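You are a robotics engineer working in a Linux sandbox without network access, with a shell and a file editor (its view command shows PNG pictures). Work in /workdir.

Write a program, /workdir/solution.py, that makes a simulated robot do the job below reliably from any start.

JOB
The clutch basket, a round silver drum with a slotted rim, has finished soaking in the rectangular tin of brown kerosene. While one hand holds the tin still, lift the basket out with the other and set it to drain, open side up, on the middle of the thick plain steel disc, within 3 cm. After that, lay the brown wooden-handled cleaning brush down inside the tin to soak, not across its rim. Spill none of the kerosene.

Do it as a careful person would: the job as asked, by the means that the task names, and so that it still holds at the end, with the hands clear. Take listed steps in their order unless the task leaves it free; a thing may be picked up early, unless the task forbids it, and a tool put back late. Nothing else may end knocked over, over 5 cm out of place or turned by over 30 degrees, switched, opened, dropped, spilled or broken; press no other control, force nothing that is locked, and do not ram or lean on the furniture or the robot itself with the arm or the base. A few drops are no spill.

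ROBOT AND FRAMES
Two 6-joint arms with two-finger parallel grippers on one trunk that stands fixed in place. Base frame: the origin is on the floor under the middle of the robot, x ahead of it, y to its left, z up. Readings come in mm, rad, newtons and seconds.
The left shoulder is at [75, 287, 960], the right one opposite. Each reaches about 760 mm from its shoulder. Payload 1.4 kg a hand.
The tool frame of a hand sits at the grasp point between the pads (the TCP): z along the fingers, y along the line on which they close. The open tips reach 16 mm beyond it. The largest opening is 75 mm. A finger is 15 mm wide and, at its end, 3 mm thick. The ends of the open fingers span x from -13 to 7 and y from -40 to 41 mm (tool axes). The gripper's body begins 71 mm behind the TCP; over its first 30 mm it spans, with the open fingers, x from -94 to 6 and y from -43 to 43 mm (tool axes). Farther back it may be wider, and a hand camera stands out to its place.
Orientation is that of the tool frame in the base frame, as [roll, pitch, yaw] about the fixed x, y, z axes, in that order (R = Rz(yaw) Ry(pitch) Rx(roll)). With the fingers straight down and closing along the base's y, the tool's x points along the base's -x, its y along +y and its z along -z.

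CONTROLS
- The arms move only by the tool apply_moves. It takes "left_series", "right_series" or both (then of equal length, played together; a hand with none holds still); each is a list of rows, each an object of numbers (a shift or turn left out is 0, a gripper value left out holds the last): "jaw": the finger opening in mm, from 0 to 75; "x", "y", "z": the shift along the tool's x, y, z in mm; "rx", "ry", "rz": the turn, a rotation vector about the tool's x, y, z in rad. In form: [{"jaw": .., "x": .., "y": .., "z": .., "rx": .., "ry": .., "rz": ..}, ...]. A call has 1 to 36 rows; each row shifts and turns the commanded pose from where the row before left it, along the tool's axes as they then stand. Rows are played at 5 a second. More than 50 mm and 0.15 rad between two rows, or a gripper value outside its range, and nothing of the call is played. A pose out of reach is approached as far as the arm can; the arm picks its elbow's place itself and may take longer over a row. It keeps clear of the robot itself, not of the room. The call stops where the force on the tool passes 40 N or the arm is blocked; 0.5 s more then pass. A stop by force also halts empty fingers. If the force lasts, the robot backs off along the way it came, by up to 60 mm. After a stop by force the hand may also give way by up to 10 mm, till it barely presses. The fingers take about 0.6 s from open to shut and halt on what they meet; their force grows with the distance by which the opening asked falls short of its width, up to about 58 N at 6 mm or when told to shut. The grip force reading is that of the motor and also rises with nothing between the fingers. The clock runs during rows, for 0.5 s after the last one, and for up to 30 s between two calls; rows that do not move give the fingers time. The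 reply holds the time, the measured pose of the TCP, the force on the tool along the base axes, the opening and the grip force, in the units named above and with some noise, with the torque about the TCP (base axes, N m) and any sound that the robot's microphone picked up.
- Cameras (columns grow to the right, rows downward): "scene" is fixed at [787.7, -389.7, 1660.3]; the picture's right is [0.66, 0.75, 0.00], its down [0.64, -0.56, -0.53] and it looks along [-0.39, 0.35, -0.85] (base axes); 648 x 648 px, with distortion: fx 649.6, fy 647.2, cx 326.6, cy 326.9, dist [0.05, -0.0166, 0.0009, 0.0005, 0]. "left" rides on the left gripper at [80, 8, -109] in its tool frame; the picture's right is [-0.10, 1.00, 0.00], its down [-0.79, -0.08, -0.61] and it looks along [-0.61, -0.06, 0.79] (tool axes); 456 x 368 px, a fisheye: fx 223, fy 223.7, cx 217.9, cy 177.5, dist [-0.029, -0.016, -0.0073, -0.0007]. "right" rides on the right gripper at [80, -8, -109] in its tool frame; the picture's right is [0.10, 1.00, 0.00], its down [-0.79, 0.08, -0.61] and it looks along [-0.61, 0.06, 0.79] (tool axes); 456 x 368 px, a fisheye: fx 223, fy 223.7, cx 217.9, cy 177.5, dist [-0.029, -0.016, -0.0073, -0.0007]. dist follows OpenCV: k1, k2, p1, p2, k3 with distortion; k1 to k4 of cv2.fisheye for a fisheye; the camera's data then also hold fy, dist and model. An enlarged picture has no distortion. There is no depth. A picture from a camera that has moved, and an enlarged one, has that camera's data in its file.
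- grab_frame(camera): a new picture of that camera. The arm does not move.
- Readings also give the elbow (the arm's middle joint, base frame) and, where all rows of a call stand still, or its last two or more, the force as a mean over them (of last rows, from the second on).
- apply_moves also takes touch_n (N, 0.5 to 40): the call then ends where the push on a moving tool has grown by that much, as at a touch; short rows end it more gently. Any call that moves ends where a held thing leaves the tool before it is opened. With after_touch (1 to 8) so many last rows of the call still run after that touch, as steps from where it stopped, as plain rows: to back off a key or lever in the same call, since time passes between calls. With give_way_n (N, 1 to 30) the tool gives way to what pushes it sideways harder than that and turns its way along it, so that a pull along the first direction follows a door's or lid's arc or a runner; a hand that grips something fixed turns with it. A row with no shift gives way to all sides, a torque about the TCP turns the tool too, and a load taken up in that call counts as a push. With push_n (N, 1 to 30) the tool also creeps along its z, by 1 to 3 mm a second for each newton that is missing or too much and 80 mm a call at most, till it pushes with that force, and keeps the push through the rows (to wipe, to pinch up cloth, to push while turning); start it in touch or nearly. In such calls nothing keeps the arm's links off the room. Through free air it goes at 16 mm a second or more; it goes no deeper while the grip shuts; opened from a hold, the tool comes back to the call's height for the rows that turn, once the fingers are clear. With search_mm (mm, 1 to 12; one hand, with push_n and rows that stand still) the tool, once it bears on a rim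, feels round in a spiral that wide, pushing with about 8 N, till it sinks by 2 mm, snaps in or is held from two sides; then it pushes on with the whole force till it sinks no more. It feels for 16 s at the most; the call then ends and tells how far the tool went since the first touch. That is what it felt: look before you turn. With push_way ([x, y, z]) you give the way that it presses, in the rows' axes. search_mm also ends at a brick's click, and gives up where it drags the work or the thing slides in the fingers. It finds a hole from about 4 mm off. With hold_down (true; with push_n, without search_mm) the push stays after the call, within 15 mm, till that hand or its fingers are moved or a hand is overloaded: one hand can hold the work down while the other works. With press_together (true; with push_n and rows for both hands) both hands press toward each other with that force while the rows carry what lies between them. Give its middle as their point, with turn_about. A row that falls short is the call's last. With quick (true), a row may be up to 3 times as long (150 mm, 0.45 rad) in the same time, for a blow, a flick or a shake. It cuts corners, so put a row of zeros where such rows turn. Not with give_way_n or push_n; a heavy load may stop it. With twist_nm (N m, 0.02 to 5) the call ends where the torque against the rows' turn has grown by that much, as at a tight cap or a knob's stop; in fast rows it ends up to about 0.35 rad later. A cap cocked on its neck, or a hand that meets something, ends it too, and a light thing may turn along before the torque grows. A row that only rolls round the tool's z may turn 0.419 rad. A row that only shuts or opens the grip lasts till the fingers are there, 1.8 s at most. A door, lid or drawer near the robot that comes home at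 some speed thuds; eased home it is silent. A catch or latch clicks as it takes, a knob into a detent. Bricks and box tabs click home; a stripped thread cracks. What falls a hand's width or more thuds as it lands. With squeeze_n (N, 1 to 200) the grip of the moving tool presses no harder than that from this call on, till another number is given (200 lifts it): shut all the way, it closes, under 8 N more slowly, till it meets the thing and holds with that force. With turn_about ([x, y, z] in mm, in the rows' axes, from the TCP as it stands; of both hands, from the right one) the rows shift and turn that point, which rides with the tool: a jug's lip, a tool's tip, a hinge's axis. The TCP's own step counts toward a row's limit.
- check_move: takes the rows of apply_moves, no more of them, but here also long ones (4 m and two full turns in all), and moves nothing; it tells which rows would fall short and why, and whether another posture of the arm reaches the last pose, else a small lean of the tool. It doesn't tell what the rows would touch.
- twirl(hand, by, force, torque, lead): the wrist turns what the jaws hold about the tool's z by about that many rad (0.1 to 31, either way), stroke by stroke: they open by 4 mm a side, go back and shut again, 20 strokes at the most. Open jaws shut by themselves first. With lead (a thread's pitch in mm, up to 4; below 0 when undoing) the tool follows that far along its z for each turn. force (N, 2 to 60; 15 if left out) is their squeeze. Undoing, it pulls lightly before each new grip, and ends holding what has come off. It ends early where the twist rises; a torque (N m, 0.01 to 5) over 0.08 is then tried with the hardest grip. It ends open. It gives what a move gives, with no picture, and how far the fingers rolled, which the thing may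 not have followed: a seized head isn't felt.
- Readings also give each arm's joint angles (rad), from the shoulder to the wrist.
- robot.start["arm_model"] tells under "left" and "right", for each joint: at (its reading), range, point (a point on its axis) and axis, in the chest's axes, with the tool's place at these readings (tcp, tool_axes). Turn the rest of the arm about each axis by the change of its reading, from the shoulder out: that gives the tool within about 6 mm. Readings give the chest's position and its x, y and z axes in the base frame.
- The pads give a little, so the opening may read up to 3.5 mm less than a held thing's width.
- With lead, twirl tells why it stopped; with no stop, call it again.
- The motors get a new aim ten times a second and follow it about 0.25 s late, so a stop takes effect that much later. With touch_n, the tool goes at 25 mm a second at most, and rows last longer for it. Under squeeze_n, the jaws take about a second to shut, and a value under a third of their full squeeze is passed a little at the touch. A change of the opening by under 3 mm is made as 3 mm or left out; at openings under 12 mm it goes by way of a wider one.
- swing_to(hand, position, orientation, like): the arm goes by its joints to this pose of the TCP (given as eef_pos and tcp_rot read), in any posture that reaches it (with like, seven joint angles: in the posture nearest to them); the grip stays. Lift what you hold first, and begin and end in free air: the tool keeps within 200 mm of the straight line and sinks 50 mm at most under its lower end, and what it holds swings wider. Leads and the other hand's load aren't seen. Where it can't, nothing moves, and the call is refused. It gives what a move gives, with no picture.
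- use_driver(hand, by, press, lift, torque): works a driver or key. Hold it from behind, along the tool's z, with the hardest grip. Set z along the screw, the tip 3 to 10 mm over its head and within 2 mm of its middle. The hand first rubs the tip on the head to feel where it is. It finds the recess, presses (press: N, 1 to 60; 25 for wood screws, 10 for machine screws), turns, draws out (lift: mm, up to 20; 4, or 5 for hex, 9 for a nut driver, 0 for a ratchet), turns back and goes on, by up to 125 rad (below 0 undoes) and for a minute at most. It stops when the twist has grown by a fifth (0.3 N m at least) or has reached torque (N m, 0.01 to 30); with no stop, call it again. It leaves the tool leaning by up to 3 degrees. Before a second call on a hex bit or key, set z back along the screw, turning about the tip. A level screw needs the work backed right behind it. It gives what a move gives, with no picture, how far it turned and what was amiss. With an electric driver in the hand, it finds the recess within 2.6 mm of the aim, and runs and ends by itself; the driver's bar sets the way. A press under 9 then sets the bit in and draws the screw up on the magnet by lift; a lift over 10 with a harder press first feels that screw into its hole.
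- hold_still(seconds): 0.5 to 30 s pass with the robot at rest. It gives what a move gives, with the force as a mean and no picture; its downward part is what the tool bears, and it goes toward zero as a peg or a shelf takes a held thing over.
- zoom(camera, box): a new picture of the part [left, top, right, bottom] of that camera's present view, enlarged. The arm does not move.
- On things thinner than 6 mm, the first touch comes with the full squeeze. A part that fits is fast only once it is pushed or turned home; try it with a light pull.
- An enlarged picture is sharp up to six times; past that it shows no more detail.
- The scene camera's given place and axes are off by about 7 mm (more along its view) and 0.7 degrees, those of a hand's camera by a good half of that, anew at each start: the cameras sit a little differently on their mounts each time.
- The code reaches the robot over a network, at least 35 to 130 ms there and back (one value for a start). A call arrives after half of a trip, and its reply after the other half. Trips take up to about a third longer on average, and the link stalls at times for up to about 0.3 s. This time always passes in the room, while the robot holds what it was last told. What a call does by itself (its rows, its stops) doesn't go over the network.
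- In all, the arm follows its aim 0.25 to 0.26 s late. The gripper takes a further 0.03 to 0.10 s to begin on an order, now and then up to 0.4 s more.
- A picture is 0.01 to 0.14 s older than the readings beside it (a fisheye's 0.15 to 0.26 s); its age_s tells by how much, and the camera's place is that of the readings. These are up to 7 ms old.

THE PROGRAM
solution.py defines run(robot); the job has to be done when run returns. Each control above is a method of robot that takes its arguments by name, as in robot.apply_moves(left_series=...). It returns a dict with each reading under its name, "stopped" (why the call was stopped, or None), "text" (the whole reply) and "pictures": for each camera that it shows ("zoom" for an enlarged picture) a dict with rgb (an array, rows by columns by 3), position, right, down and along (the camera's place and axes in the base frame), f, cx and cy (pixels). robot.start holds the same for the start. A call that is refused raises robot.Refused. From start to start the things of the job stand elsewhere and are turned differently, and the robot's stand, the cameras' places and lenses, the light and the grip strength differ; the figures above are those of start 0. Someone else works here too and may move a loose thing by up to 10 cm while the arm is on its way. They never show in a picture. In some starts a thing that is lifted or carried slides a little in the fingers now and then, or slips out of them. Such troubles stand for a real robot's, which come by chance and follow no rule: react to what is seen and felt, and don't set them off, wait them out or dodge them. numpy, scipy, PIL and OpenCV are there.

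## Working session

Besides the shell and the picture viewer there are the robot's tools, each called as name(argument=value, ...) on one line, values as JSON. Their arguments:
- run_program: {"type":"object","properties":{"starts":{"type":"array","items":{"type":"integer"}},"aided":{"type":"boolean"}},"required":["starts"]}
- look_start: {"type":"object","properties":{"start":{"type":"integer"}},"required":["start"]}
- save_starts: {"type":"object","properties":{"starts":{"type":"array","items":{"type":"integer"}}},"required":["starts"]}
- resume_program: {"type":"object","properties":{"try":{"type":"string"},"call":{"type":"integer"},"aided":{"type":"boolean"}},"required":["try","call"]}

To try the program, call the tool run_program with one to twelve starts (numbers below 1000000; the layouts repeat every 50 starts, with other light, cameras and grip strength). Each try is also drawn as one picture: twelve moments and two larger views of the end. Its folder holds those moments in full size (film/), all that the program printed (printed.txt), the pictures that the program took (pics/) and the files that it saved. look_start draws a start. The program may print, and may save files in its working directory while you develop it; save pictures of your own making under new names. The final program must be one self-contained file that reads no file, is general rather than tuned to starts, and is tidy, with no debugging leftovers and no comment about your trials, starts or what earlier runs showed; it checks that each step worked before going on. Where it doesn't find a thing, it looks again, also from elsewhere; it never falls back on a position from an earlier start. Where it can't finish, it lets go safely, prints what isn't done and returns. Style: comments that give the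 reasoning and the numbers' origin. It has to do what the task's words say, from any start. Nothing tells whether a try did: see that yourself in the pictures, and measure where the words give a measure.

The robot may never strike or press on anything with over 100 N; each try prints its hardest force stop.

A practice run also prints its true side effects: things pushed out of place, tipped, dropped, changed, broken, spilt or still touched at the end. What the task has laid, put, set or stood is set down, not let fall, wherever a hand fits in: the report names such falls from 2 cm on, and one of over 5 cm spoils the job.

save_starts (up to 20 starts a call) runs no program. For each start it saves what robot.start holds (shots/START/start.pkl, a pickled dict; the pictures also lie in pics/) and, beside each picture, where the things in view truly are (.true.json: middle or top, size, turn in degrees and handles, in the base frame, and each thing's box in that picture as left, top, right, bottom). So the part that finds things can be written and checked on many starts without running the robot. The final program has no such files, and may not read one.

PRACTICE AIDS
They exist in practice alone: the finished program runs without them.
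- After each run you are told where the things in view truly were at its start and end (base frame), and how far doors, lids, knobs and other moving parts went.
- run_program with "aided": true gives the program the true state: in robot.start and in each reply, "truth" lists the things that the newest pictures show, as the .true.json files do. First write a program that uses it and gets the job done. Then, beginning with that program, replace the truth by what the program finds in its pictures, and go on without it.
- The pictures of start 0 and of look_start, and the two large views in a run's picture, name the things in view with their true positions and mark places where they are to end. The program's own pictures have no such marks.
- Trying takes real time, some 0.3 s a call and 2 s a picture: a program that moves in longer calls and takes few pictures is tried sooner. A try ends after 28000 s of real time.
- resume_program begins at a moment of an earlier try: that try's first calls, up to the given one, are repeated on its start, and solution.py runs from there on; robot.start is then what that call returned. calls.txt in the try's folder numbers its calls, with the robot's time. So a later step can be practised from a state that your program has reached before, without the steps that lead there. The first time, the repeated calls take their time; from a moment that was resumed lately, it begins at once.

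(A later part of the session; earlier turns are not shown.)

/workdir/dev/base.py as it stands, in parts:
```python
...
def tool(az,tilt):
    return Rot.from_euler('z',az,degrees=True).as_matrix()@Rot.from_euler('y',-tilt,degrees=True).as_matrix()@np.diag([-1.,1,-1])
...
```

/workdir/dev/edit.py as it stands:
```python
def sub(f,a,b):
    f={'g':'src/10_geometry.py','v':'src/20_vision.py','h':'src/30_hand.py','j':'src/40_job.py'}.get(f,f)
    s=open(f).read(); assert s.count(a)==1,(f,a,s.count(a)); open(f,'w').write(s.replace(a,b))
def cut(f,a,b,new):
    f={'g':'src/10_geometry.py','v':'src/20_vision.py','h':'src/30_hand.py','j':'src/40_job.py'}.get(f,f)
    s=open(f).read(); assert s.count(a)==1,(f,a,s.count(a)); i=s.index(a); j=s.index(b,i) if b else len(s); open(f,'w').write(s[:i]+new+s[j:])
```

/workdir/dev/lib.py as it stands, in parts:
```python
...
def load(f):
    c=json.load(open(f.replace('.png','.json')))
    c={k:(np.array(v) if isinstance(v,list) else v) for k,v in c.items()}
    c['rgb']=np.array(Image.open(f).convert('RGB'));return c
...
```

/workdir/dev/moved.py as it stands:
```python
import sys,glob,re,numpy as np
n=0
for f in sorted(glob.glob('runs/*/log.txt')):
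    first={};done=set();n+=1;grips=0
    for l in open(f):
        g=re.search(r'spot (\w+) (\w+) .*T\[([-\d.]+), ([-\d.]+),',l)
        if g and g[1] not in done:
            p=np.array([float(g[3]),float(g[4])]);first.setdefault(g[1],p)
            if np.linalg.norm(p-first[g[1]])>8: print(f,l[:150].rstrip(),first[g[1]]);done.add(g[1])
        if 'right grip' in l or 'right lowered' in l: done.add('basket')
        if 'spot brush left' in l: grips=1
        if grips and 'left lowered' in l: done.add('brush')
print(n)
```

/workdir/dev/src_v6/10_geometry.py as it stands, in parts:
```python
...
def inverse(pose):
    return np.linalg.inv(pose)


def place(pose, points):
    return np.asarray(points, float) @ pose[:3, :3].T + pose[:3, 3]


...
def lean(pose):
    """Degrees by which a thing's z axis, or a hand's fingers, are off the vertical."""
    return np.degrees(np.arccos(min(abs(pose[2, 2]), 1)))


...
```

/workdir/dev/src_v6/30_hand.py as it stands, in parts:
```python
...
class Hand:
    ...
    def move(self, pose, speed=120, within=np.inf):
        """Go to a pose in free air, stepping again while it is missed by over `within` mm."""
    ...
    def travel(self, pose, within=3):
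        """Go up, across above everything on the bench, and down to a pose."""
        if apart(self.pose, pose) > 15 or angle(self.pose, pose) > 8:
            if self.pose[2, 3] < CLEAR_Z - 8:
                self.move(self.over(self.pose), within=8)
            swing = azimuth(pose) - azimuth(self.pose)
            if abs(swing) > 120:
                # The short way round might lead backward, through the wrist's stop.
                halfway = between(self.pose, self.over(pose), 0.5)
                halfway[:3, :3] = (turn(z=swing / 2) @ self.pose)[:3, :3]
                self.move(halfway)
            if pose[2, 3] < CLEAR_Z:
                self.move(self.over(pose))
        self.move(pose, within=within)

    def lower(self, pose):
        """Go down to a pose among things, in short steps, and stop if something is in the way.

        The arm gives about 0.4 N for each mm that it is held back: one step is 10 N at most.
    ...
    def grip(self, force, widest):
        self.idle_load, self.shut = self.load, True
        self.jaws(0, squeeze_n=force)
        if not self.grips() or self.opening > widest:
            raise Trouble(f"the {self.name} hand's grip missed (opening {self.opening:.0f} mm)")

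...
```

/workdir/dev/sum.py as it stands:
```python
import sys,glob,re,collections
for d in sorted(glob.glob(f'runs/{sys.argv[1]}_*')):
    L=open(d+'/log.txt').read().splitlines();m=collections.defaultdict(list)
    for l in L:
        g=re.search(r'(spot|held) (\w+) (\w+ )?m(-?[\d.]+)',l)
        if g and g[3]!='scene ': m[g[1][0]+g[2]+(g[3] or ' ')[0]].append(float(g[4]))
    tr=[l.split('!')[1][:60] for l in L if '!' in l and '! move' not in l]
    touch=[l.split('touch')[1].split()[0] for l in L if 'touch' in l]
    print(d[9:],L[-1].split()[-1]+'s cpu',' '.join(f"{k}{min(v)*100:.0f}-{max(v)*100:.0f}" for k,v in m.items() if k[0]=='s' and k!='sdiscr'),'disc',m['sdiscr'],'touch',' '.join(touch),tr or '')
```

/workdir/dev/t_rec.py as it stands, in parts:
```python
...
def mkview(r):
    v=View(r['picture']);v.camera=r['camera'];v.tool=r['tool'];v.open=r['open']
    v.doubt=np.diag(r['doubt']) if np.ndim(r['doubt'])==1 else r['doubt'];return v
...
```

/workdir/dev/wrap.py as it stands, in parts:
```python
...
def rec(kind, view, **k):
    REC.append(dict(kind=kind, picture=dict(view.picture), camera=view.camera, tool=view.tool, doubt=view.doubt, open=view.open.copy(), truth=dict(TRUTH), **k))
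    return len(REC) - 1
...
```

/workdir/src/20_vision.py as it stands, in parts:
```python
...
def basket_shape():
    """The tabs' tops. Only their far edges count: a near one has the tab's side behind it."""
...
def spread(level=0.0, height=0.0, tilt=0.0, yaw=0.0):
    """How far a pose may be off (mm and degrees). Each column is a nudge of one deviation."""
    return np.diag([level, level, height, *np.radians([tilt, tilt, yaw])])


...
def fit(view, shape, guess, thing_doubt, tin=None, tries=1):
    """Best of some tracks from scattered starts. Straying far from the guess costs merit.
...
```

run_program(starts=[10,54,55,56,57,58,59,61,64,65,66,69], aided=true)

```text
start 10: the program ran to its end; ended at 299 s after 229 calls; force stops 0; side effects: none; picture: runs/024_start10/film.png
truly, at the start (base frame, mm): clutch basket middle [610.0, 70.0, 785.0], turned -90.0 degrees; kerosene wash tin middle [610.0, 70.0, 797.0], turned -90.0 degrees; steel anvil disc middle [685.0, -264.0, 773.0], turned -174.0 degrees; cleaning brush middle [521.0, 359.0, 767.0], turned -136.0 degrees
truly, at the end (base frame, mm): clutch basket middle [680.0, -265.0, 808.0], turned -94.0 degrees; kerosene wash tin middle [610.0, 69.0, 797.0], turned -90.0 degrees; steel anvil disc middle [685.0, -264.0, 773.0], turned -174.0 degrees; cleaning brush middle [592.0, 86.0, 780.0], turned -56.0 degrees
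truly, parts that move: lower bearing ring turns from 0 (shut) to 360 (open) degrees: 0 at the start, 0 to 0 on the way, 0 at the end; main bearing ring turns from 0 (shut) to 360 (open) degrees: 0 at the start, 0 to 0 on the way, 0 at the end; connecting rod turns from 0 (shut) to 360 (open) degrees: 0 at the start, 0 to 0 on the way, 0 at the end
Trying again: the right hand stopped short: stopped in row 5 (right hand): the held thing left the tool; the commanded pose is now the measured one
Trying again: the left hand stopped short: stopped in row 7 (left hand): the held thing left the tool; the commanded pose is now the measured one
Done: the basket drains on the disc and the brush soaks in the tin.

start 54: the program ran to its end; ended at 135 s after 103 calls; force stops 0; side effects: none; picture: runs/024_start54/film.png
truly, at the start (base frame, mm): clutch basket middle [510.0, 70.0, 785.0], turned -90.0 degrees; kerosene wash tin middle [510.0, 70.0, 797.0], turned -90.0 degrees; steel anvil disc middle [364.0, -166.0, 773.0], turned -16.0 degrees; cleaning brush middle [504.0, 306.0, 767.0], turned -6.0 degrees
truly, at the end (base frame, mm): clutch basket middle [370.0, -170.0, 808.0], turned -104.0 degrees; kerosene wash tin middle [511.0, 69.0, 797.0], turned -90.0 degrees; steel anvil disc middle [364.0, -166.0, 773.0], turned -16.0 degrees; cleaning brush middle [498.0, 88.0, 780.0], turned -58.0 degrees
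Done: the basket drains on the disc and the brush soaks in the tin.

start 55: the program ran to its end; ended at 140 s after 103 calls; force stops 0; side effects: none; picture: runs/024_start55/film.png
truly, at the start (base frame, mm): clutch basket middle [560.0, 20.0, 785.0], turned -90.0 degrees; kerosene wash tin middle [560.0, 20.0, 797.0], turned -90.0 degrees; steel anvil disc middle [426.0, -174.0, 773.0], turned 10.0 degrees; cleaning brush middle [499.0, 276.0, 767.0], turned 41.0 degrees; gear shift shaft middle [739.0, -142.0, 766.0], turned -90.0 degrees
truly, at the end (base frame, mm): clutch basket middle [425.0, -173.0, 808.0], turned -92.0 degrees; kerosene wash tin middle [561.0, 20.0, 797.0], turned -90.0 degrees; steel anvil disc middle [426.0, -174.0, 773.0], turned 10.0 degrees; cleaning brush middle [544.0, 37.0, 780.0], turned -56.0 degrees
truly, parts that move: connecting rod turns from 0 (shut) to 360 (open) degrees: 0 at the start, 0 to 0 on the way, 0 at the end
Done: the basket drains on the disc and the brush soaks in the tin.

start 56: the program ran to its end; ended at 158 s after 121 calls; force stops 0; side effects: none; picture: runs/024_start56/film.png
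truly, at the start (base frame, mm): clutch basket middle [510.0, -30.0, 785.0], turned -90.0 degrees; kerosene wash tin middle [510.0, -30.0, 797.0], turned -90.0 degrees; steel anvil disc middle [416.0, -346.0, 773.0], turned 80.0 degrees; cleaning brush middle [420.0, 304.0, 767.0], turned -48.0 degrees
truly, at the end (base frame, mm): clutch basket middle [423.0, -350.0, 808.0], turned -104.0 degrees; kerosene wash tin middle [512.0, -31.0, 797.0], turned -90.0 degrees; steel anvil disc middle [416.0, -346.0, 773.0], turned 80.0 degrees; cleaning brush middle [494.0, -11.0, 780.0], turned -55.0 degrees
Trying again: the left hand stopped short: stopped in row 9 (left hand): the held thing left the tool; the commanded pose is now the measured one
Done: the basket drains on the disc and the brush soaks in the tin.

start 57: the program ran to its end; ended at 131 s after 96 calls; force stops 0; side effects: none; picture: runs/024_start57/film.png
truly, at the start (base frame, mm): clutch basket middle [510.0, 20.0, 785.0], turned -90.0 degrees; kerosene wash tin middle [510.0, 20.0, 797.0], turned -90.0 degrees; steel anvil disc middle [484.0, -268.0, 773.0], turned 126.0 degrees; cleaning brush middle [453.0, 388.0, 767.0], turned -71.0 degrees
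truly, at the end (base frame, mm): clutch basket middle [482.0, -267.0, 808.0], turned -91.0 degrees; kerosene wash tin middle [511.0, 20.0, 797.0], turned -90.0 degrees; steel anvil disc middle [484.0, -268.0, 773.0], turned 126.0 degrees; cleaning brush middle [493.0, 36.0, 780.0], turned -55.0 degrees
truly, parts that move: connecting rod turns from 0 (shut) to 360 (open) degrees: 0 at the start, 0 to 0 on the way, 0 at the end
Done: the basket drains on the disc and the brush soaks in the tin.

start 58: the program ran to its end; ended at 152 s after 115 calls; force stops 0; side effects: none; picture: runs/024_start58/film.png
truly, at the start (base frame, mm): clutch basket middle [560.0, 70.0, 785.0], turned -90.0 degrees; kerosene wash tin middle [560.0, 70.0, 797.0], turned -90.0 degrees; steel anvil disc middle [479.0, -279.0, 773.0], turned -148.0 degrees; cleaning brush middle [568.0, 351.0, 767.0], turned -19.0 degrees
truly, at the end (base frame, mm): clutch basket middle [483.0, -279.0, 808.0], turned -92.0 degrees; kerosene wash tin middle [560.0, 70.0, 797.0], turned -90.0 degrees; steel anvil disc middle [479.0, -279.0, 773.0], turned -148.0 degrees; cleaning brush middle [543.0, 88.0, 780.0], turned -55.0 degrees
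truly, parts that move: lower bearing ring turns from 0 (shut) to 360 (open) degrees: 0 at the start, 0 to 0 on the way, 0 at the end; connecting rod turns from 0 (shut) to 360 (open) degrees: 0 at the start, 0 to 0 on the way, 0 at the end
Done: the basket drains on the disc and the brush soaks in the tin.

start 59: the program ran to its end; ended at 177 s after 130 calls; force stops 0; side effects: none; picture: runs/024_start59/film.png
truly, at the start (base frame, mm): clutch basket middle [560.0, -30.0, 785.0], turned -90.0 degrees; kerosene wash tin middle [560.0, -30.0, 797.0], turned -90.0 degrees; steel anvil disc middle [569.0, -414.0, 773.0], turned -135.0 degrees; cleaning brush middle [590.0, 191.0, 767.0], turned 1.0 degrees
truly, at the end (base frame, mm): clutch basket middle [567.0, -418.0, 808.0], turned -91.0 degrees; kerosene wash tin middle [560.0, -30.0, 797.0], turned -90.0 degrees; steel anvil disc middle [569.0, -414.0, 773.0], turned -135.0 degrees; cleaning brush middle [546.0, -12.0, 780.0], turned -57.0 degrees
truly, parts that move: main bearing ring turns from 0 (shut) to 360 (open) degrees: 0 at the start, 0 to 0 on the way, 0 at the end; connecting rod turns from 0 (shut) to 360 (open) degrees: 0 at the start, 0 to 0 on the way, 0 at the end
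Trying again: the left hand stopped short: stopped in row 7 (left hand): the held thing left the tool; the commanded pose is now the measured one
Done: the basket drains on the disc and the brush soaks in the tin.

start 61: the program ran to its end; ended at 183 s after 136 calls; force stops 0; side effects: none; picture: runs/024_start61/film.png
truly, at the start (base frame, mm): clutch basket middle [510.0, 70.0, 785.0], turned -90.0 degrees; kerosene wash tin middle [510.0, 70.0, 797.0], turned -90.0 degrees; steel anvil disc middle [560.0, -204.0, 773.0], turned -160.0 degrees; cleaning brush middle [499.0, 315.0, 767.0], turned -178.0 degrees
truly, at the end (base frame, mm): clutch basket middle [556.0, -201.0, 808.0], turned -90.0 degrees; kerosene wash tin middle [510.0, 70.0, 797.0], turned -90.0 degrees; steel anvil disc middle [560.0, -204.0, 773.0], turned -160.0 degrees; cleaning brush middle [495.0, 89.0, 781.0], turned -58.0 degrees
Done: the basket drains on the disc and the brush soaks in the tin.

start 64: the program ran to its end; ended at 188 s after 126 calls; force stops 0; side effects: none; picture: runs/024_start64/film.png
truly, at the start (base frame, mm): clutch basket middle [560.0, 20.0, 785.0], turned -90.0 degrees; kerosene wash tin middle [560.0, 20.0, 797.0], turned -90.0 degrees; steel anvil disc middle [522.0, -307.0, 773.0], turned 167.0 degrees; cleaning brush middle [601.0, 248.0, 767.0], turned 129.0 degrees
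truly, at the end (base frame, mm): clutch basket middle [522.0, -308.0, 808.0], turned -91.0 degrees; kerosene wash tin middle [561.0, 19.0, 797.0], turned -91.0 degrees; steel anvil disc middle [522.0, -307.0, 773.0], turned 167.0 degrees; cleaning brush middle [545.0, 38.0, 780.0], turned -57.0 degrees
truly, parts that move: lower bearing ring turns from 0 (shut) to 360 (open) degrees: 0 at the start, 0 to 0 on the way, 0 at the end; main bearing ring turns from 0 (shut) to 360 (open) degrees: 0 at the start, 0 to 0 on the way, 0 at the end
Done: the basket drains on the disc and the brush soaks in the tin.

start 65: the program ran to its end; ended at 176 s after 129 calls; force stops 0; side effects: none; picture: runs/024_start65/film.png
truly, at the start (base frame, mm): clutch basket middle [610.0, -30.0, 785.0], turned -90.0 degrees; kerosene wash tin middle [610.0, -30.0, 797.0], turned -90.0 degrees; steel anvil disc middle [569.0, -323.0, 773.0], turned 49.0 degrees; cleaning brush middle [524.0, 265.0, 767.0], turned -22.0 degrees
truly, at the end (base frame, mm): clutch basket middle [571.0, -320.0, 808.0], turned -91.0 degrees; kerosene wash tin middle [610.0, -30.0, 797.0], turned -90.0 degrees; steel anvil disc middle [569.0, -323.0, 773.0], turned 49.0 degrees; cleaning brush middle [593.0, -10.0, 780.0], turned -55.0 degrees
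truly, parts that move: connecting rod turns from 0 (shut) to 360 (open) degrees: 0 at the start, 0 to 0 on the way, 0 at the end
Trying again: the left hand stopped short: stopped in row 5 (left hand): the held thing left the tool; the commanded pose is now the measured one
Done: the basket drains on the disc and the brush soaks in the tin.

start 66: the program ran to its end; ended at 194 s after 141 calls; force stops 0; side effects: none; picture: runs/024_start66/film.png
truly, at the start (base frame, mm): clutch basket middle [560.0, 70.0, 785.0], turned -90.0 degrees; kerosene wash tin middle [560.0, 70.0, 797.0], turned -90.0 degrees; steel anvil disc middle [575.0, -217.0, 773.0], turned -93.0 degrees; cleaning brush middle [593.0, 302.0, 767.0], turned 176.0 degrees
truly, at the end (base frame, mm): clutch basket middle [571.0, -218.0, 808.0], turned -92.0 degrees; kerosene wash tin middle [560.0, 70.0, 797.0], turned -90.0 degrees; steel anvil disc middle [575.0, -217.0, 773.0], turned -93.0 degrees; cleaning brush middle [543.0, 89.0, 780.0], turned -55.0 degrees
truly, parts that move: connecting rod turns from 0 (shut) to 360 (open) degrees: 0 at the start, 0 to 0 on the way, 0 at the end; lower bearing ring turns from 0 (shut) to 360 (open) degrees: 0 at the start, 0 to 0 on the way, 0 at the end
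Done: the basket drains on the disc and the brush soaks in the tin.

start 69: the program ran to its end; ended at 139 s after 101 calls; force stops 0; side effects: none; picture: runs/024_start69/film.png
truly, at the start (base frame, mm): clutch basket middle [610.0, 20.0, 785.0], turned -90.0 degrees; kerosene wash tin middle [610.0, 20.0, 797.0], turned -90.0 degrees; steel anvil disc middle [624.0, -266.0, 773.0], turned 157.0 degrees; cleaning brush middle [514.0, 238.0, 767.0], turned -42.0 degrees
truly, at the end (base frame, mm): clutch basket middle [625.0, -264.0, 808.0], turned -93.0 degrees; kerosene wash tin middle [611.0, 19.0, 797.0], turned -90.0 degrees; steel anvil disc middle [624.0, -266.0, 773.0], turned 157.0 degrees; cleaning brush middle [595.0, 38.0, 780.0], turned -57.0 degrees
truly, parts that move: connecting rod turns from 0 (shut) to 360 (open) degrees: 0 at the start, 0 to 0 on the way, 0 at the end
Done: the basket drains on the disc and the brush soaks in the tin.
```

```bash
cd /workdir; python3 dev/sum.py 024 | cut -c1-330; grep -h "held" runs/024_*/log.txt | grep -v "!" | awk '{print $4,$5}' | sort | awk '{a[$1]=a[$1]" "$2} END{for(k in a)print k,a[k]}'; cut -c1-180 runs/024_start10/log.txt | sed -n 10,60p
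```

```text
start10 34s cpu stinl66-82 stinr65-73 sbasketr54-68 sbrushl60-79 disc [0.7, 0.0, 0.58, 0.0] touch -3.7 6.1 4.2 5.8 9.8 2.1 2.7 -4.3 2.0 [' play the right hand stopped short: stopped in row 5 (right ', ' play the left hand stopped short: stopped in row 7 (left ha']
start54 17s cpu stinl60-80 stinr57-72 sbasketr64-78 sbrushl61-71 disc [0.64, 0.15] touch -5.8 5.5 -4.5 
start55 18s cpu stinl64-83 stinr55-62 sbasketr63-73 sbrushl57-77 disc [0.53, 0.0] touch 1.4 -0.4 -0.5 
start56 21s cpu stinl57-81 stinr58-69 sbasketr59-74 sbrushl57-77 disc [0.67, 0.65, 0.0] touch 2.4 5.7 -2.5 -2.2 [' play the left hand stopped short: stopped in row 9 (left ha']
start57 17s cpu stinl65-83 stinr59-73 sbasketr66-81 sbrushl57-78 disc [0.7, 0.0] touch -5.1 1.9 -6.8 
start58 19s cpu stinl64-83 stinr62-69 sbasketr60-70 sbrushl57-78 disc [0.64, 0.68, 0.0] touch -1.1 0.9 -5.7 
start59 22s cpu stinl61-83 stinr61-73 sbasketr67-83 sbrushl56-77 disc [0.45, 0.55, 0.0] touch -0.5 18.4 -4.1 -4.9 [' lower something is in the way of the right hand', ' play the left hand stopped short: stopped in row 7 (left ha']
start61 23s cpu stinl65-86 stinr55-66 sbasketr63-79 sbrushl59-91 disc [0.53, 0.68, 0.0] touch 0.0 0.4 -4.3 2.6 -6.6 
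start64 21s cpu stinl61-85 stinr61-74 sbasketr65-81 sbrushl58-86 disc [0.72, 0.0] touch -4.5 2.5 4.4 -0.8 0.9 
start65 25s cpu stinl60-84 stinr63-70 sbasketr64-78 sbrushl58-79 disc [0.73, 0.78, 0.24] touch -5.7 0.6 -2.6 -4.4 [' play the left hand stopped short: stopped in row 5 (left ha']
start66 21s cpu stinl61-74 stinr62-73 sbasketr58-70 sbrushl57-79 disc [0.73, 0.0] touch -4.1 7.4 -6.6 -6.0 -8.5 
start69 18s cpu stinl63-85 stinr65-70 sbasketr60-71 sbrushl57-79 disc [0.66, 0.16] touch 0.8 1.4 -3.9 
basket  m0.18 m0.21 m0.21 m0.23 m0.27 m0.28 m0.28 m0.29 m0.30 m0.31 m0.33 m0.33 m0.33 m0.34 m0.35 m0.36 m0.39 m0.41
brush  m0.28 m0.28 m0.28 m0.29 m0.32 m0.37 m0.37 m0.40 m0.40 m0.40 m0.41 m0.42 m0.43 m0.43 m0.43 m0.44 m0.44 m0.44 m0.45 m0.47 m0.48 m0.50 m0.51 m0.52 m0.65 m0.68 m0.69 m0.74
 19.6 right plan [583.3   6.2 799. ] az-14 t47
 23.5 #6 spot tin right m0.71 [613.7  59.5 835. ] y-2 p-0 r0 hand [ 0.9 -1.2 -0.7  0.8  0.5  0.3] T[610.0, 70.0, 797.0] y-90.0 s0
 23.5 #7 spot basket right m0.68 [613.9  60.  807. ] y-2 p-0 r0 hand [ 0.1 -0.  -1.1 -0.   0.1 -0. ] T[610.0, 70.0, 785.0] y-90.0 s0
 29.4 #8 spot tin right m0.65 [614.5  61.6 835. ] y-2 p-0 r0 hand [-0.  -0.1  1.   0.1  0.4 -0. ] T[610.0, 70.0, 797.0] y-90.0 s0
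 29.4 #9 spot basket right m0.62 [613.2  62.4 807. ] y-2 p-0 r0 hand [ 0.   0.  -1.  -0.  -0.1  0.1] T[610.0, 70.0, 785.0] y-90.0 s0
 34.3 right lowered [595.7   4.3 805. ] az-17 t47 [ 1.6 -0.2 -1.8  0.  -0.1  0.3]
 37.4 right touch -3.7 [ 5.1  3.9 -3.7  0.9 -1.2  0.1]
 39.9 right grip 5.2
 44.0 right MISS [600.1   6.8 807.1] az-16 t47 [-3.9 -3.1 -7.2 -1.   1.4  0.5] [-0.2 -2.  -0.3 -2.7  0.4  0.2]
 49.5   ! play the right hand stopped short: stopped in row 5 (right hand): the held thing left the tool; the commanded pose is now the measured one
 49.5   ! move the right hand stopped short: stopped in row 5 (right hand): the held thing left the tool; the commanded pose is now the measured one
 51.6 right release [622.1  14.5 900.5] az-17 t54
 52.6 #10 spot tin right m0.65 [610.5  67.3 835. ] y-2 p-0 r0 hand [ 0.2 -0.4 -1.9 -0.7  0.5 -0.1] T[610.0, 70.0, 797.0] y-90.0 s0
 52.6 #11 spot basket right m0.54 [602.2  51.3 807. ] y1 p-0 r0 hand [-0.   0.  -0.5 -0.2 -0.3  0.1] T[603.0, 54.0, 785.0] y-88.0 s0
 55.4 right plan [587.1  -7.4 799. ] az-14 t47
 57.1 #12 spot tin right m0.73 [612.8  62.3 835. ] y-1 p-0 r0 hand [-0.2  0.3  1.8  0.7 -0.3  0.1] T[610.0, 70.0, 797.0] y-90.0 s0
 57.1 #13 spot basket right m0.68 [605.3  46.8 807. ] y1 p-0 r0 hand [-0.  -0.  -0.9  0.  -0.   0.1] T[603.0, 54.0, 785.0] y-88.0 s0
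 62.8 #14 spot tin right m0.69 [613.3  63.7 835. ] y-1 p-0 r0 hand [-0.  -0.1  3.3  0.   0.2 -0. ] T[610.0, 70.0, 797.0] y-90.0 s0
 62.8 #15 spot basket right m0.63 [604.4  48.3 807. ] y1 p-0 r0 hand [ 0.1 -0.1 -1.2  0.  -0.2 -0. ] T[603.0, 54.0, 785.0] y-88.0 s0
 73.0 right lowered [589.6 -10.5 805. ] az-14 t47 [ 0.8  4.1  2.2  0.7 -0.4  0.2]
 74.1 right touch 6.1 [ 0.5  4.7  6.1  0.6 -0.5  0.5]
 76.7 right grip 5.5
 80.9 right MISS [586.9  -9.6 813.6] az-14 t46 [-3.2 -4.2 -5.9 -1.2  1.1  0.1] [-0.  -0.4  0.1  1.9  0.6 -2. ]
 85.6 right MISS [588.9  -6.7 828.5] az-14 t46 [-5.  -3.  -6.7 -1.4  1.4  0.4] [ 0.6 -2.4 -1.5 -3.2  0.4  0.9]
 94.0 right plan [ 654.3 -329.4  825.7] az-14 t46
101.3 #16 held basket m0.28 [ 671.1 -270.   895.9] y1 p0 r-0 slid [-1.9 -0.1 -7.3 -0.5  0.4  0. ] open 5.2 T[668.0, -274.0, 876.0] y-88.0 s2
101.3 #17 spot disc right m0.70 [ 688.4 -266.1  786. ] y-1 p-0 r0 hand [ 0.7  0.2  3.8  0.3 -0.4 -0.2] T[685.0, -264.0, 773.0] y-174.0 s0
104.2 right lowered [ 666.4 -324.5  862.4] az-14 t46 [ 0.3 -1.  -1.  -0.1  0.1 -0.2]
108.5 right lowered [ 666.4 -324.5  842.4] az-14 t46 [-0.2 -0.3 -1.3 -0.  -0.1 -0. ]
110.9 right touch 4.2 [ 3.4  0.2  4.2  0.  -0.9 -0.1]
115.2 right release [ 654.  -331.8  822.5] az-15 t44
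116.8 right MISS [ 654.  -331.8  862.5] az-15 t44 [-20.7  -1.1 -29.2   0.1   6.   -0.1] [-0.9 -0.7  0.5  1.9  0.8 -0.6]
121.5 #18 spot basket right m0.58 [ 671.  -281.5  829. ] y-7 p-0 r0 hand [-0.2  0.   0.8 -0.3 -0.5  0.1] T[669.0, -278.0, 808.0] y-95.0 s0
121.5 #19 spot disc right m0.00 [ 673.4 -266.1  786. ] y-2 p-0 r0 hand [0. 0. 0. 0. 0. 0.] T[685.0, -264.0, 773.0] y-174.0 s0
123.4 right plan [ 662.4 -221.5  821.4] az8 t44
126.7 #20 spot basket right m0.63 [ 669.7 -282.3  829. ] y-6 p-0 r0 hand [ 0.1  0.1  2.1 -0.5 -0.4 -0. ] T[669.0, -278.0, 808.0] y-95.0 s0
130.2 #21 spot basket right m0.56 [ 669.3 -281.5  829. ] y-7 p-0 r0 hand [ 0.  -0.1 -1.1 -0.2 -0.2  0. ] T[669.0, -278.0, 808.0] y-95.0 s0
137.7 right lowered [ 660.6 -221.5  827. ] az8 t47 [-0.7 -0.  -0.3  0.   0.2  0. ]
139.0 right touch 5.8 [ 3.1  1.1  5.8  0.2 -1.1  0. ]
141.8 right grip 5.2
145.7 right MISS [ 660.7 -219.8  838.1] az8 t47 [-4.5 -0.6 -5.8  0.1  1.3 -0. ] [ 0.2 -2.5 -0.3 -1.5  0.2 -0.1]
159.2 right plan [ 675.  -205.   830.4] az8 t47
161.3 #22 held basket m0.23 [ 683.2 -267.2  888.9] y-7 p-0 r2 slid [-0.8  0.5 -8.2  1.6 -0.6 -0.2] open 5.2 T[681.0, -264.0, 866.0] y-95.0 s3
161.3 #23 spot disc right m0.58 [ 686.5 -267.6  786. ] y-1 p-0 r0 hand [ 0.1  0.1 -0.5  0.2 -0.   0. ] T[685.0, -264.0, 773.0] y-174.0 s0
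164.3 right lowered [ 673.1 -206.5  860.4] az8 t47 [-0.7 -0.5 -0.8  0.   0.3 -0.1]
165.5 right lowered [ 673.1 -206.5  840.4] az8 t47 [ 0.5  1.6  0.8 -0.  -0.1  0.2]
166.7 right touch 9.8 [ 3.3 -0.   9.8 -0.1 -1.1 -0. ]
170.0 right release [ 671.7 -204.9  834.4] az9 t47
172.8 #24 spot basket right m0.65 [ 680.7 -267.8  829. ] y-6 p-0 r0 hand [-0.1  0.   0.3 -0.4 -0.1  0. ] T[680.0, -265.0, 808.0] y-94.0 s0
172.8 #25 spot disc right m0.00 [ 686.5 -255.1  786. ] y-2 p-0 r0 hand [0. 0. 0. 0. 0. 0.] T[685.0, -264.0, 773.0] y-174.0 s0
179.1 left release [559.4 167.1 820.3] az1 t36
```

View /workdir/runs/024_start10/film.png

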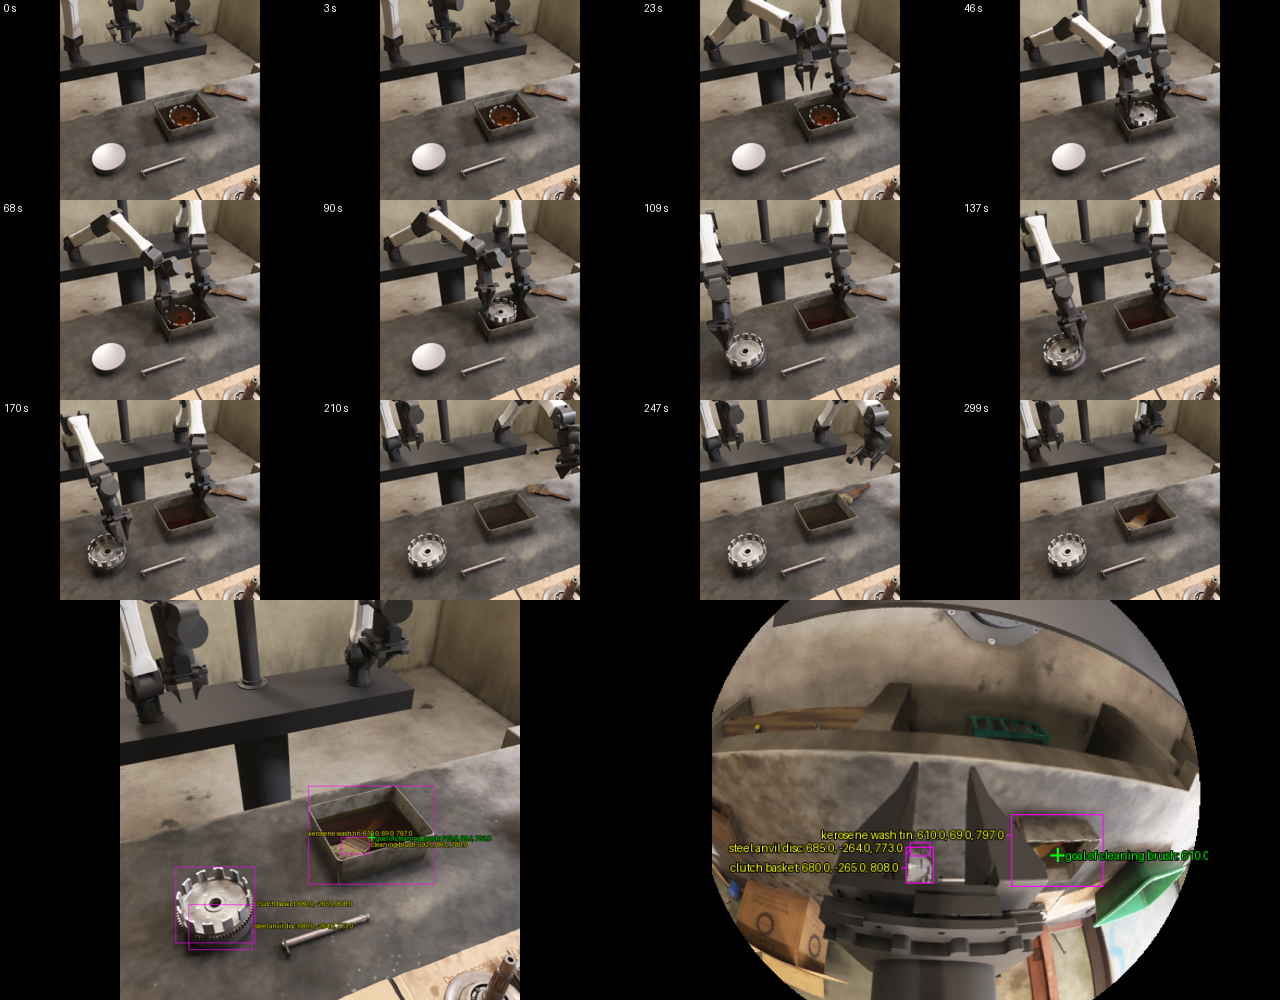

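```bash
cd /workdir; cat > dev/x.py <<'E'
import pickle,numpy as np,sys
np.set_printoptions(precision=1,suppress=True,linewidth=220)
S=pickle.load(open(f'runs/{sys.argv[1]}/steps.pkl','rb'))
for s in S:
    if float(sys.argv[2])<=s['t']<=float(sys.argv[3]):
        print(f"{s['t']:.1f}",s['name'][0],s['carried'] and s['carried'][:2],s['pos'],'miss',s['miss'],'load',np.degrees(s['load']),'lag',np.degrees(s['aim']-s['after']),'q',np.degrees(s['after']))
E
python3 dev/x.py 024_start10 100 122; echo; grep -n "" runs/024_start59/log.txt | cut -c1-180 | sed -n 17,32p
```

```text
100.3 r ba [ 654.3 -329.4  900. ] miss [-1.7 -4.9 10.5 -1.3 -0.6 -1.6] load [ 0.2 -3.8 -2.2 -5.4  1.6  1.9] lag [ 0.  -2.  -2.6 -6.3 -0.8  1.4] q [ -0.1  43.7  69.9  20.3 103.6   9.7]
101.3 r ba [ 654.3 -329.4  900. ] miss [-0.2 -0.2 -0.1 -0.   0.1 -0.2] load [ 0.2 -2.6 -2.2 -6.  -0.5  1.6] lag [ 0.1 -2.1 -2.5 -6.4 -0.9  1.3] q [ -0.1  44.9  69.8  19.9 101.7   9.5]
103.1 r ba [ 660.6 -327.   883.1] miss [-0.1  0.3 -0.3  0.   0.2  0. ] load [ 0.2 -2.6 -2.2 -6.1 -0.6  1.5] lag [ 0.3 -2.2 -2.  -6.8 -0.4  1.8] q [  0.1  47.6  69.8  17.4 101.8   9.8]
104.2 r ba [ 666.4 -324.5  862.4] miss [ 0.3 -1.  -1.  -0.1  0.1 -0.2] load [ 0.2 -2.6 -2.2 -6.4 -0.6  1.5] lag [ 0.4 -2.3 -2.3 -6.9 -0.5  1.8] q [  0.3  50.6  69.5  14.7 102.1  10.1]
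105.6 r ba [ 666.4 -324.5  842.4] miss [ 3.8 -0.2  3.7 -0.  -0.8 -0.1] load [ 0.2 -2.6 -2.2 -6.5 -0.6  1.5] lag [ 0.3 -2.2 -1.2 -6.6 -1.   1.4] q [  0.4  52.   70.9  10.9 102.   10.1]
106.6 r ba [ 666.4 -324.5  842.4] miss [-2.6 -0.4 -3.7 -0.1  0.5 -0.1] load [ 0.2 -2.6 -1.6 -6.5 -0.7  1.5] lag [ 0.2 -3.3 -1.8 -6.1 -1.1  1.4] q [  0.4  51.9  72.1  11.1 102.   10. ]
107.5 r ba [ 666.4 -324.5  842.4] miss [-1.8 -0.6 -2.5 -0.   0.4 -0.1] load [ 0.2 -2.7 -1.6 -6.5 -0.8  1.5] lag [ 0.3 -2.9 -2.1 -6.4 -1.1  1.5] q [  0.3  52.   71.8  11.3 102.   10.1]
108.5 r ba [ 666.4 -324.5  842.4] miss [-0.2 -0.3 -1.3 -0.  -0.1 -0. ] load [ 0.2 -2.7 -1.8 -6.5 -0.8  1.5] lag [ 0.3 -3.1 -2.5 -6.4 -0.9  1.4] q [  0.3  51.9  71.9  10.7 101.9  10. ]
109.9 r ba [ 666.4 -324.5  833. ] miss [ 2.4  0.3  4.1 -0.  -0.7 -0.1] load [ 0.2 -2.7 -2.1 -6.5 -0.8  1.5] lag [ 0.2 -1.9 -1.6 -6.6 -1.   1.4] q [  0.4  52.5  72.    9.4 102.   10.1]
110.9 r ba [ 666.4 -324.5  829. ] miss [ 3.4  0.2  7.5  0.  -0.9 -0.1] load [ 0.2 -2.7 -2.1 -6.5 -0.8  1.5] lag [ 0.1 -1.7 -1.3 -6.8 -1.2  1.2] q [  0.4  52.7  72.    9.  102.   10.2]
114.0 r None [ 669.8 -324.3  836.5] miss [-6.  -4.2 -5.7 -0.1  1.4 -0.5] load [-0.9  0.9  1.4  4.6  0.8 -0.6] lag [-0.5  1.   0.8  3.9  0.7 -0.6] q [  0.   52.7  72.6   9.8 102.2  10.2]
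116.8 r None [ 654.  -331.8  862.5] miss [-20.7  -1.1 -29.2   0.1   6.   -0.1] load [-0.9  0.9  1.4  4.6  0.8 -0.6] lag [-0.7 -1.3  0.1  1.5  0.9 -0.6] q [ -0.4  51.   70.9  21.6 102.   10.1]
118.6 r None [ 633.3 -332.9  900. ] miss [-11.3  -8.8  -4.8  -0.3   2.1  -0.7] load [-0.9 -0.7  0.5  1.9  0.8 -0.6] lag [-0.  -0.6 -1.5  1.   0.7 -0.3] q [ -1.3  46.5  63.8  35.3 102.1   9.8]
119.5 r None [ 633.3 -332.9  900. ] miss [ 0.  -3.7  9.2 -0.4 -0.4 -0.3] load [-0.2 -0.7 -1.1  1.4  0.8 -0.6] lag [ 0.2  0.5 -0.8  0.1  0.2 -0.1] q [ -0.7  46.6  61.4  35.  102.3   9.9]
120.5 r None [ 633.3 -332.9  900. ] miss [ 1.9 -0.1  5.5 -0.4 -0.3 -0. ] load [ 0.1 -0.1 -1.1  0.5  0.5 -0.4] lag [ 0.1  0.5  0.4 -0.6 -0.2  0. ] q [ -0.3  47.3  60.9  34.9 102.4  10. ]
121.5 r None [ 633.3 -332.9  900. ] miss [ 1.2 -1.2  0.9 -0.2 -0.4 -0. ] load [ 0.1 -0.1  0.1 -0.3  0.1 -0.3] lag [ 0.  -0.3  0.3 -0.2 -0.3  0.1] q [ -0.5  47.2  62.2  33.7 102.1   9.9]

17: 35.0 #11 spot tin right m0.61 [567.7 -34.7 835. ] y2 p-0 r0 hand [-0.1  0.3 -0.3 -0.3  0.4  0. ] T[560.0, -30.0, 797.0] y-90.0 s0
18: 35.0 #12 spot basket right m0.70 [568.2 -33.5 807. ] y3 p-0 r0 hand [-0.  -0.1 -0.7  0.2 -0.3  0.1] T[560.0, -30.0, 785.0] y-90.0 s0
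19: 41.7 right lowered [555.2 -92.8 806.4] az-12 t26 [-0.5 -0.3 -2.3 -0.1  0.3  0. ]
20: 44.2 right touch -0.5 [ 2.1  0.8 -0.5  0.4 -0.6  0.1]
21: 46.8 right grip 6.0
22: 51.1 right MISS [554.  -95.1 811.1] az-12 t26 [-5.9 -3.1 -3.7 -0.8  1.3  0.2] [-0.1 -1.9 -1.7 -1.3 -0.1  0.4]
23: 59.3 right plan [ 538.7 -459.6  823.2] az-12 t26
24: 69.0 #13 held basket m0.27 [ 554.2 -400.6  904.7] y2 p1 r0 slid [ 2.3 -1.2  0.   0.2  0.9 -0.5] open 5.2 T[542.0, -398.0, 874.0] y-92.0 s5
25: 69.0 #14 spot disc right m0.45 [ 578.  -418.3  786. ] y-1 p-0 r0 hand [-0.  -0.1  0.3 -0.   0.1 -0. ] T[569.0, -414.0, 773.0] y-135.0 s0
26: 70.7 #15 held basket m0.28 [ 574.5 -417.   911.4] y2 p-5 r-1 slid [ 1.4  0.5  7.3 -0.3 -5.1  0.2] open 5.2 T[561.0, -414.0, 873.0] y-92.0 s4
27: 70.7 #16 spot disc right m0.55 [ 577.  -419.6  786. ] y-1 p-0 r0 hand [ 0.1  0.1  0.2  0.2  0.1 -0. ] T[569.0, -414.0, 773.0] y-135.0 s0
28: 75.8 right lowered [ 553.5 -477.9  847. ] az-12 t22 [ 0.5 -0.5 -2.5 -0.   0.2 -0. ]
29: 78.4   ! lower something is in the way of the right hand
30: 79.7 right touch 18.4 [ 8.8 -0.6 18.4  0.1 -2.5  0.2]
31: 82.6 right release [ 561.8 -480.1  834.4] az-12 t24
32: 85.4 #17 spot basket right m0.67 [ 573.3 -423.4  829. ] y2 p-0 r0 hand [ 0.1 -0.1 -1.4  0.4  0.2  0.1] T[567.0, -418.0, 808.0] y-91.0 s0
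```

```bash
cd /workdir; cat > /tmp/e.py <<'E'
from edit import *
sub('h','''        self.idle_load, self.shut = self.load, True
''','''        self.shut = True
''')
sub('h','''        self.move(pose, within=within)

''','''        self.move(pose, within=within)
        if not self.carried:
            self.idle_load = self.load      # taken here, where the fingers rub on nothing

''')
E
PYTHONPATH=dev python3 /tmp/e.py; cat > dev/x.py <<'E'
from t_rec import *
rows=[]
for f in sorted(glob.glob('runs/02[234]_*/rec.pkl')):
    for n,r in enumerate(pickle.load(open(f,'rb'))):
        T=r['truth'].get('basket')
        if r['kind']=='held' and r['name']=='basket' and T:
            v=mkview(r);b=fit(v,basket_shape(),r['pose'],spread(),r['tin'],40);p=v.tool@inverse(b.tool)@b.pose
            c=lambda p:place(p,(0,0,-21.5))-T['centre']
            rows.append([b.merit*100,*c(r['pose']),lean(r['pose'])-T['tilt'],*c(p),lean(p)-T['tilt'],T['tilt']])
R=np.array(rows);R=R[R[:,0].argsort()];np.set_printoptions(precision=0)
for part in np.array_split(R,5): print(len(part),part[[0,-1],0],'mean',part[:,1:].mean(0),'std',part[:,1:].std(0),'max z',np.abs(part[:,[3,7]]).max(0))
E
python3 dev/x.py
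```

```text
13 [18. 25.] mean [-1. -2.  2. -5. -1. -2.  1. -3.  5.] std [ 6.  4.  9.  5.  7.  4. 11.  5.  5.] max z [21. 29.]
13 [27. 30.] mean [ 2.  2.  3. -3.  2.  1.  2. -1.  3.] std [6. 4. 7. 2. 6. 4. 7. 2. 2.] max z [20. 17.]
12 [30. 33.] mean [-1.  2. -1. -3. -0.  2. -2. -2.  3.] std [5. 4. 7. 4. 5. 4. 7. 4. 3.] max z [19. 15.]
12 [33. 35.] mean [-1.  1.  4. -2. -0.  0.  3. -1.  2.] std [4. 4. 6. 2. 4. 4. 4. 1. 2.] max z [21. 13.]
12 [35. 51.] mean [ 1.  1.  3. -2.  2.  1.  1. -1.  2.] std [4. 3. 4. 2. 5. 4. 3. 2. 2.] max z [11.  8.]
```

```bash
cd /workdir; python3 dev/moved.py 2>&1 | tail -8 | cut -c1-200; awk 'length>100{print FILENAME":"FNR": "$0}' src/*.py; python3 -m pyflakes --version; python3 -m pycodestyle --version
```

```text
runs/013_start1/log.txt 208.2 #29 spot tin left m0.44 [616.2 -46.5 835. ] y2 p-0 r0 hand [-0.4  0.2 -1.1  0.5 -0.3 -0.3] T[617.0, -37.0, 797.0] y-89.0 s0 [610. -30.]
runs/022_start23/log.txt 357.5 #49 spot tin left m0.60 [520.2   6.6 835. ] y1 p-0 r0 hand [ 0.  -0.  -0.7  0.   0.6  0.1] T[523.0, 4.0, 797.0] y-89.0 s0 [510.  20.]
80
src/20_vision.py:62:     return make_shape([(DISC_RADIUS * out, out, BRIGHT, 0) for out in map(radial, range(0, 360, 5))])
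src/20_vision.py:79:     rows += [((x, y, 2.2), (1, 0, 0), RIDGE, 0) for x in (50.3, 74) for y in np.linspace(-24, 24, 9)]
src/20_vision.py:252:     return Sighting(best_merit, nudge(guess, nudges[:6], guess[:3, 3]), inverse(hand_error) @ view.tool)
src/20_vision.py:326:             guesses = [(pose, tries // 10) for pose in search(view, self.shape, height, yaws, where, tin)]
src/20_vision.py:369:         yield shift(*roughly[:2, 3], BENCH_Z) @ turn(z=way) @ shift(-foot) @ tipped(15) @ turn(z=yaw)
src/20_vision.py:380:     basket_bulk = np.r_[ring * (TAB_RADII[1] + 3), ring * (BASKET_RADIUS + 3) - (0, 0, BASKET_HEIGHT)]
src/20_vision.py:385:     basket_rests = [Rest(BENCH_Z + TIN_FLOOR + BASKET_HEIGHT), Rest(disc_top + BASKET_HEIGHT, 0, disc)]
src/20_vision.py:389:                    Rest(rim - 15, 22, tin, MISHAP), Rest(rim - 32, -21, tin, MISHAP)]   # one end on it
src/20_vision.py:390:     return (tin, Thing("basket", basket_shape(), basket_rests, 30, 0.38, basket_bulk, leaning_baskets),
src/30_hand.py:142:             raise Trouble(f"the {self.name} hand stopped short: {reply['stopped'] or 'out of reach'}")
src/30_hand.py:295:     to_walls = min((tin_gap(tin, middles + (0, 0, up), side) - radii).min() for up in (0, 20, 40, 60))
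src/40_job.py:173:     for x, facing, tilt in itertools.product((-30, -40, -50, -20), (0, 180), (8, 14, 20, 26, 31, 36, 41, 47)):
src/40_job.py:180:             if abs(azimuth(pose)) < 120 and swings_free and room_round(pose, HANDLE_OPENING, tin) > 4:
src/40_job.py:241:             other = hand.over(raised(shift(*-back * radial(azimuth(here)) + (0, hand.side * aside, 0))
src/40_job.py:296:             former, goal = goal, choose(hand, plan(), thing.pose @ inverse(before) @ goal, 3 * looks)
python3.13: No module named pyflakes
python3.13: No module named pycodestyle
```

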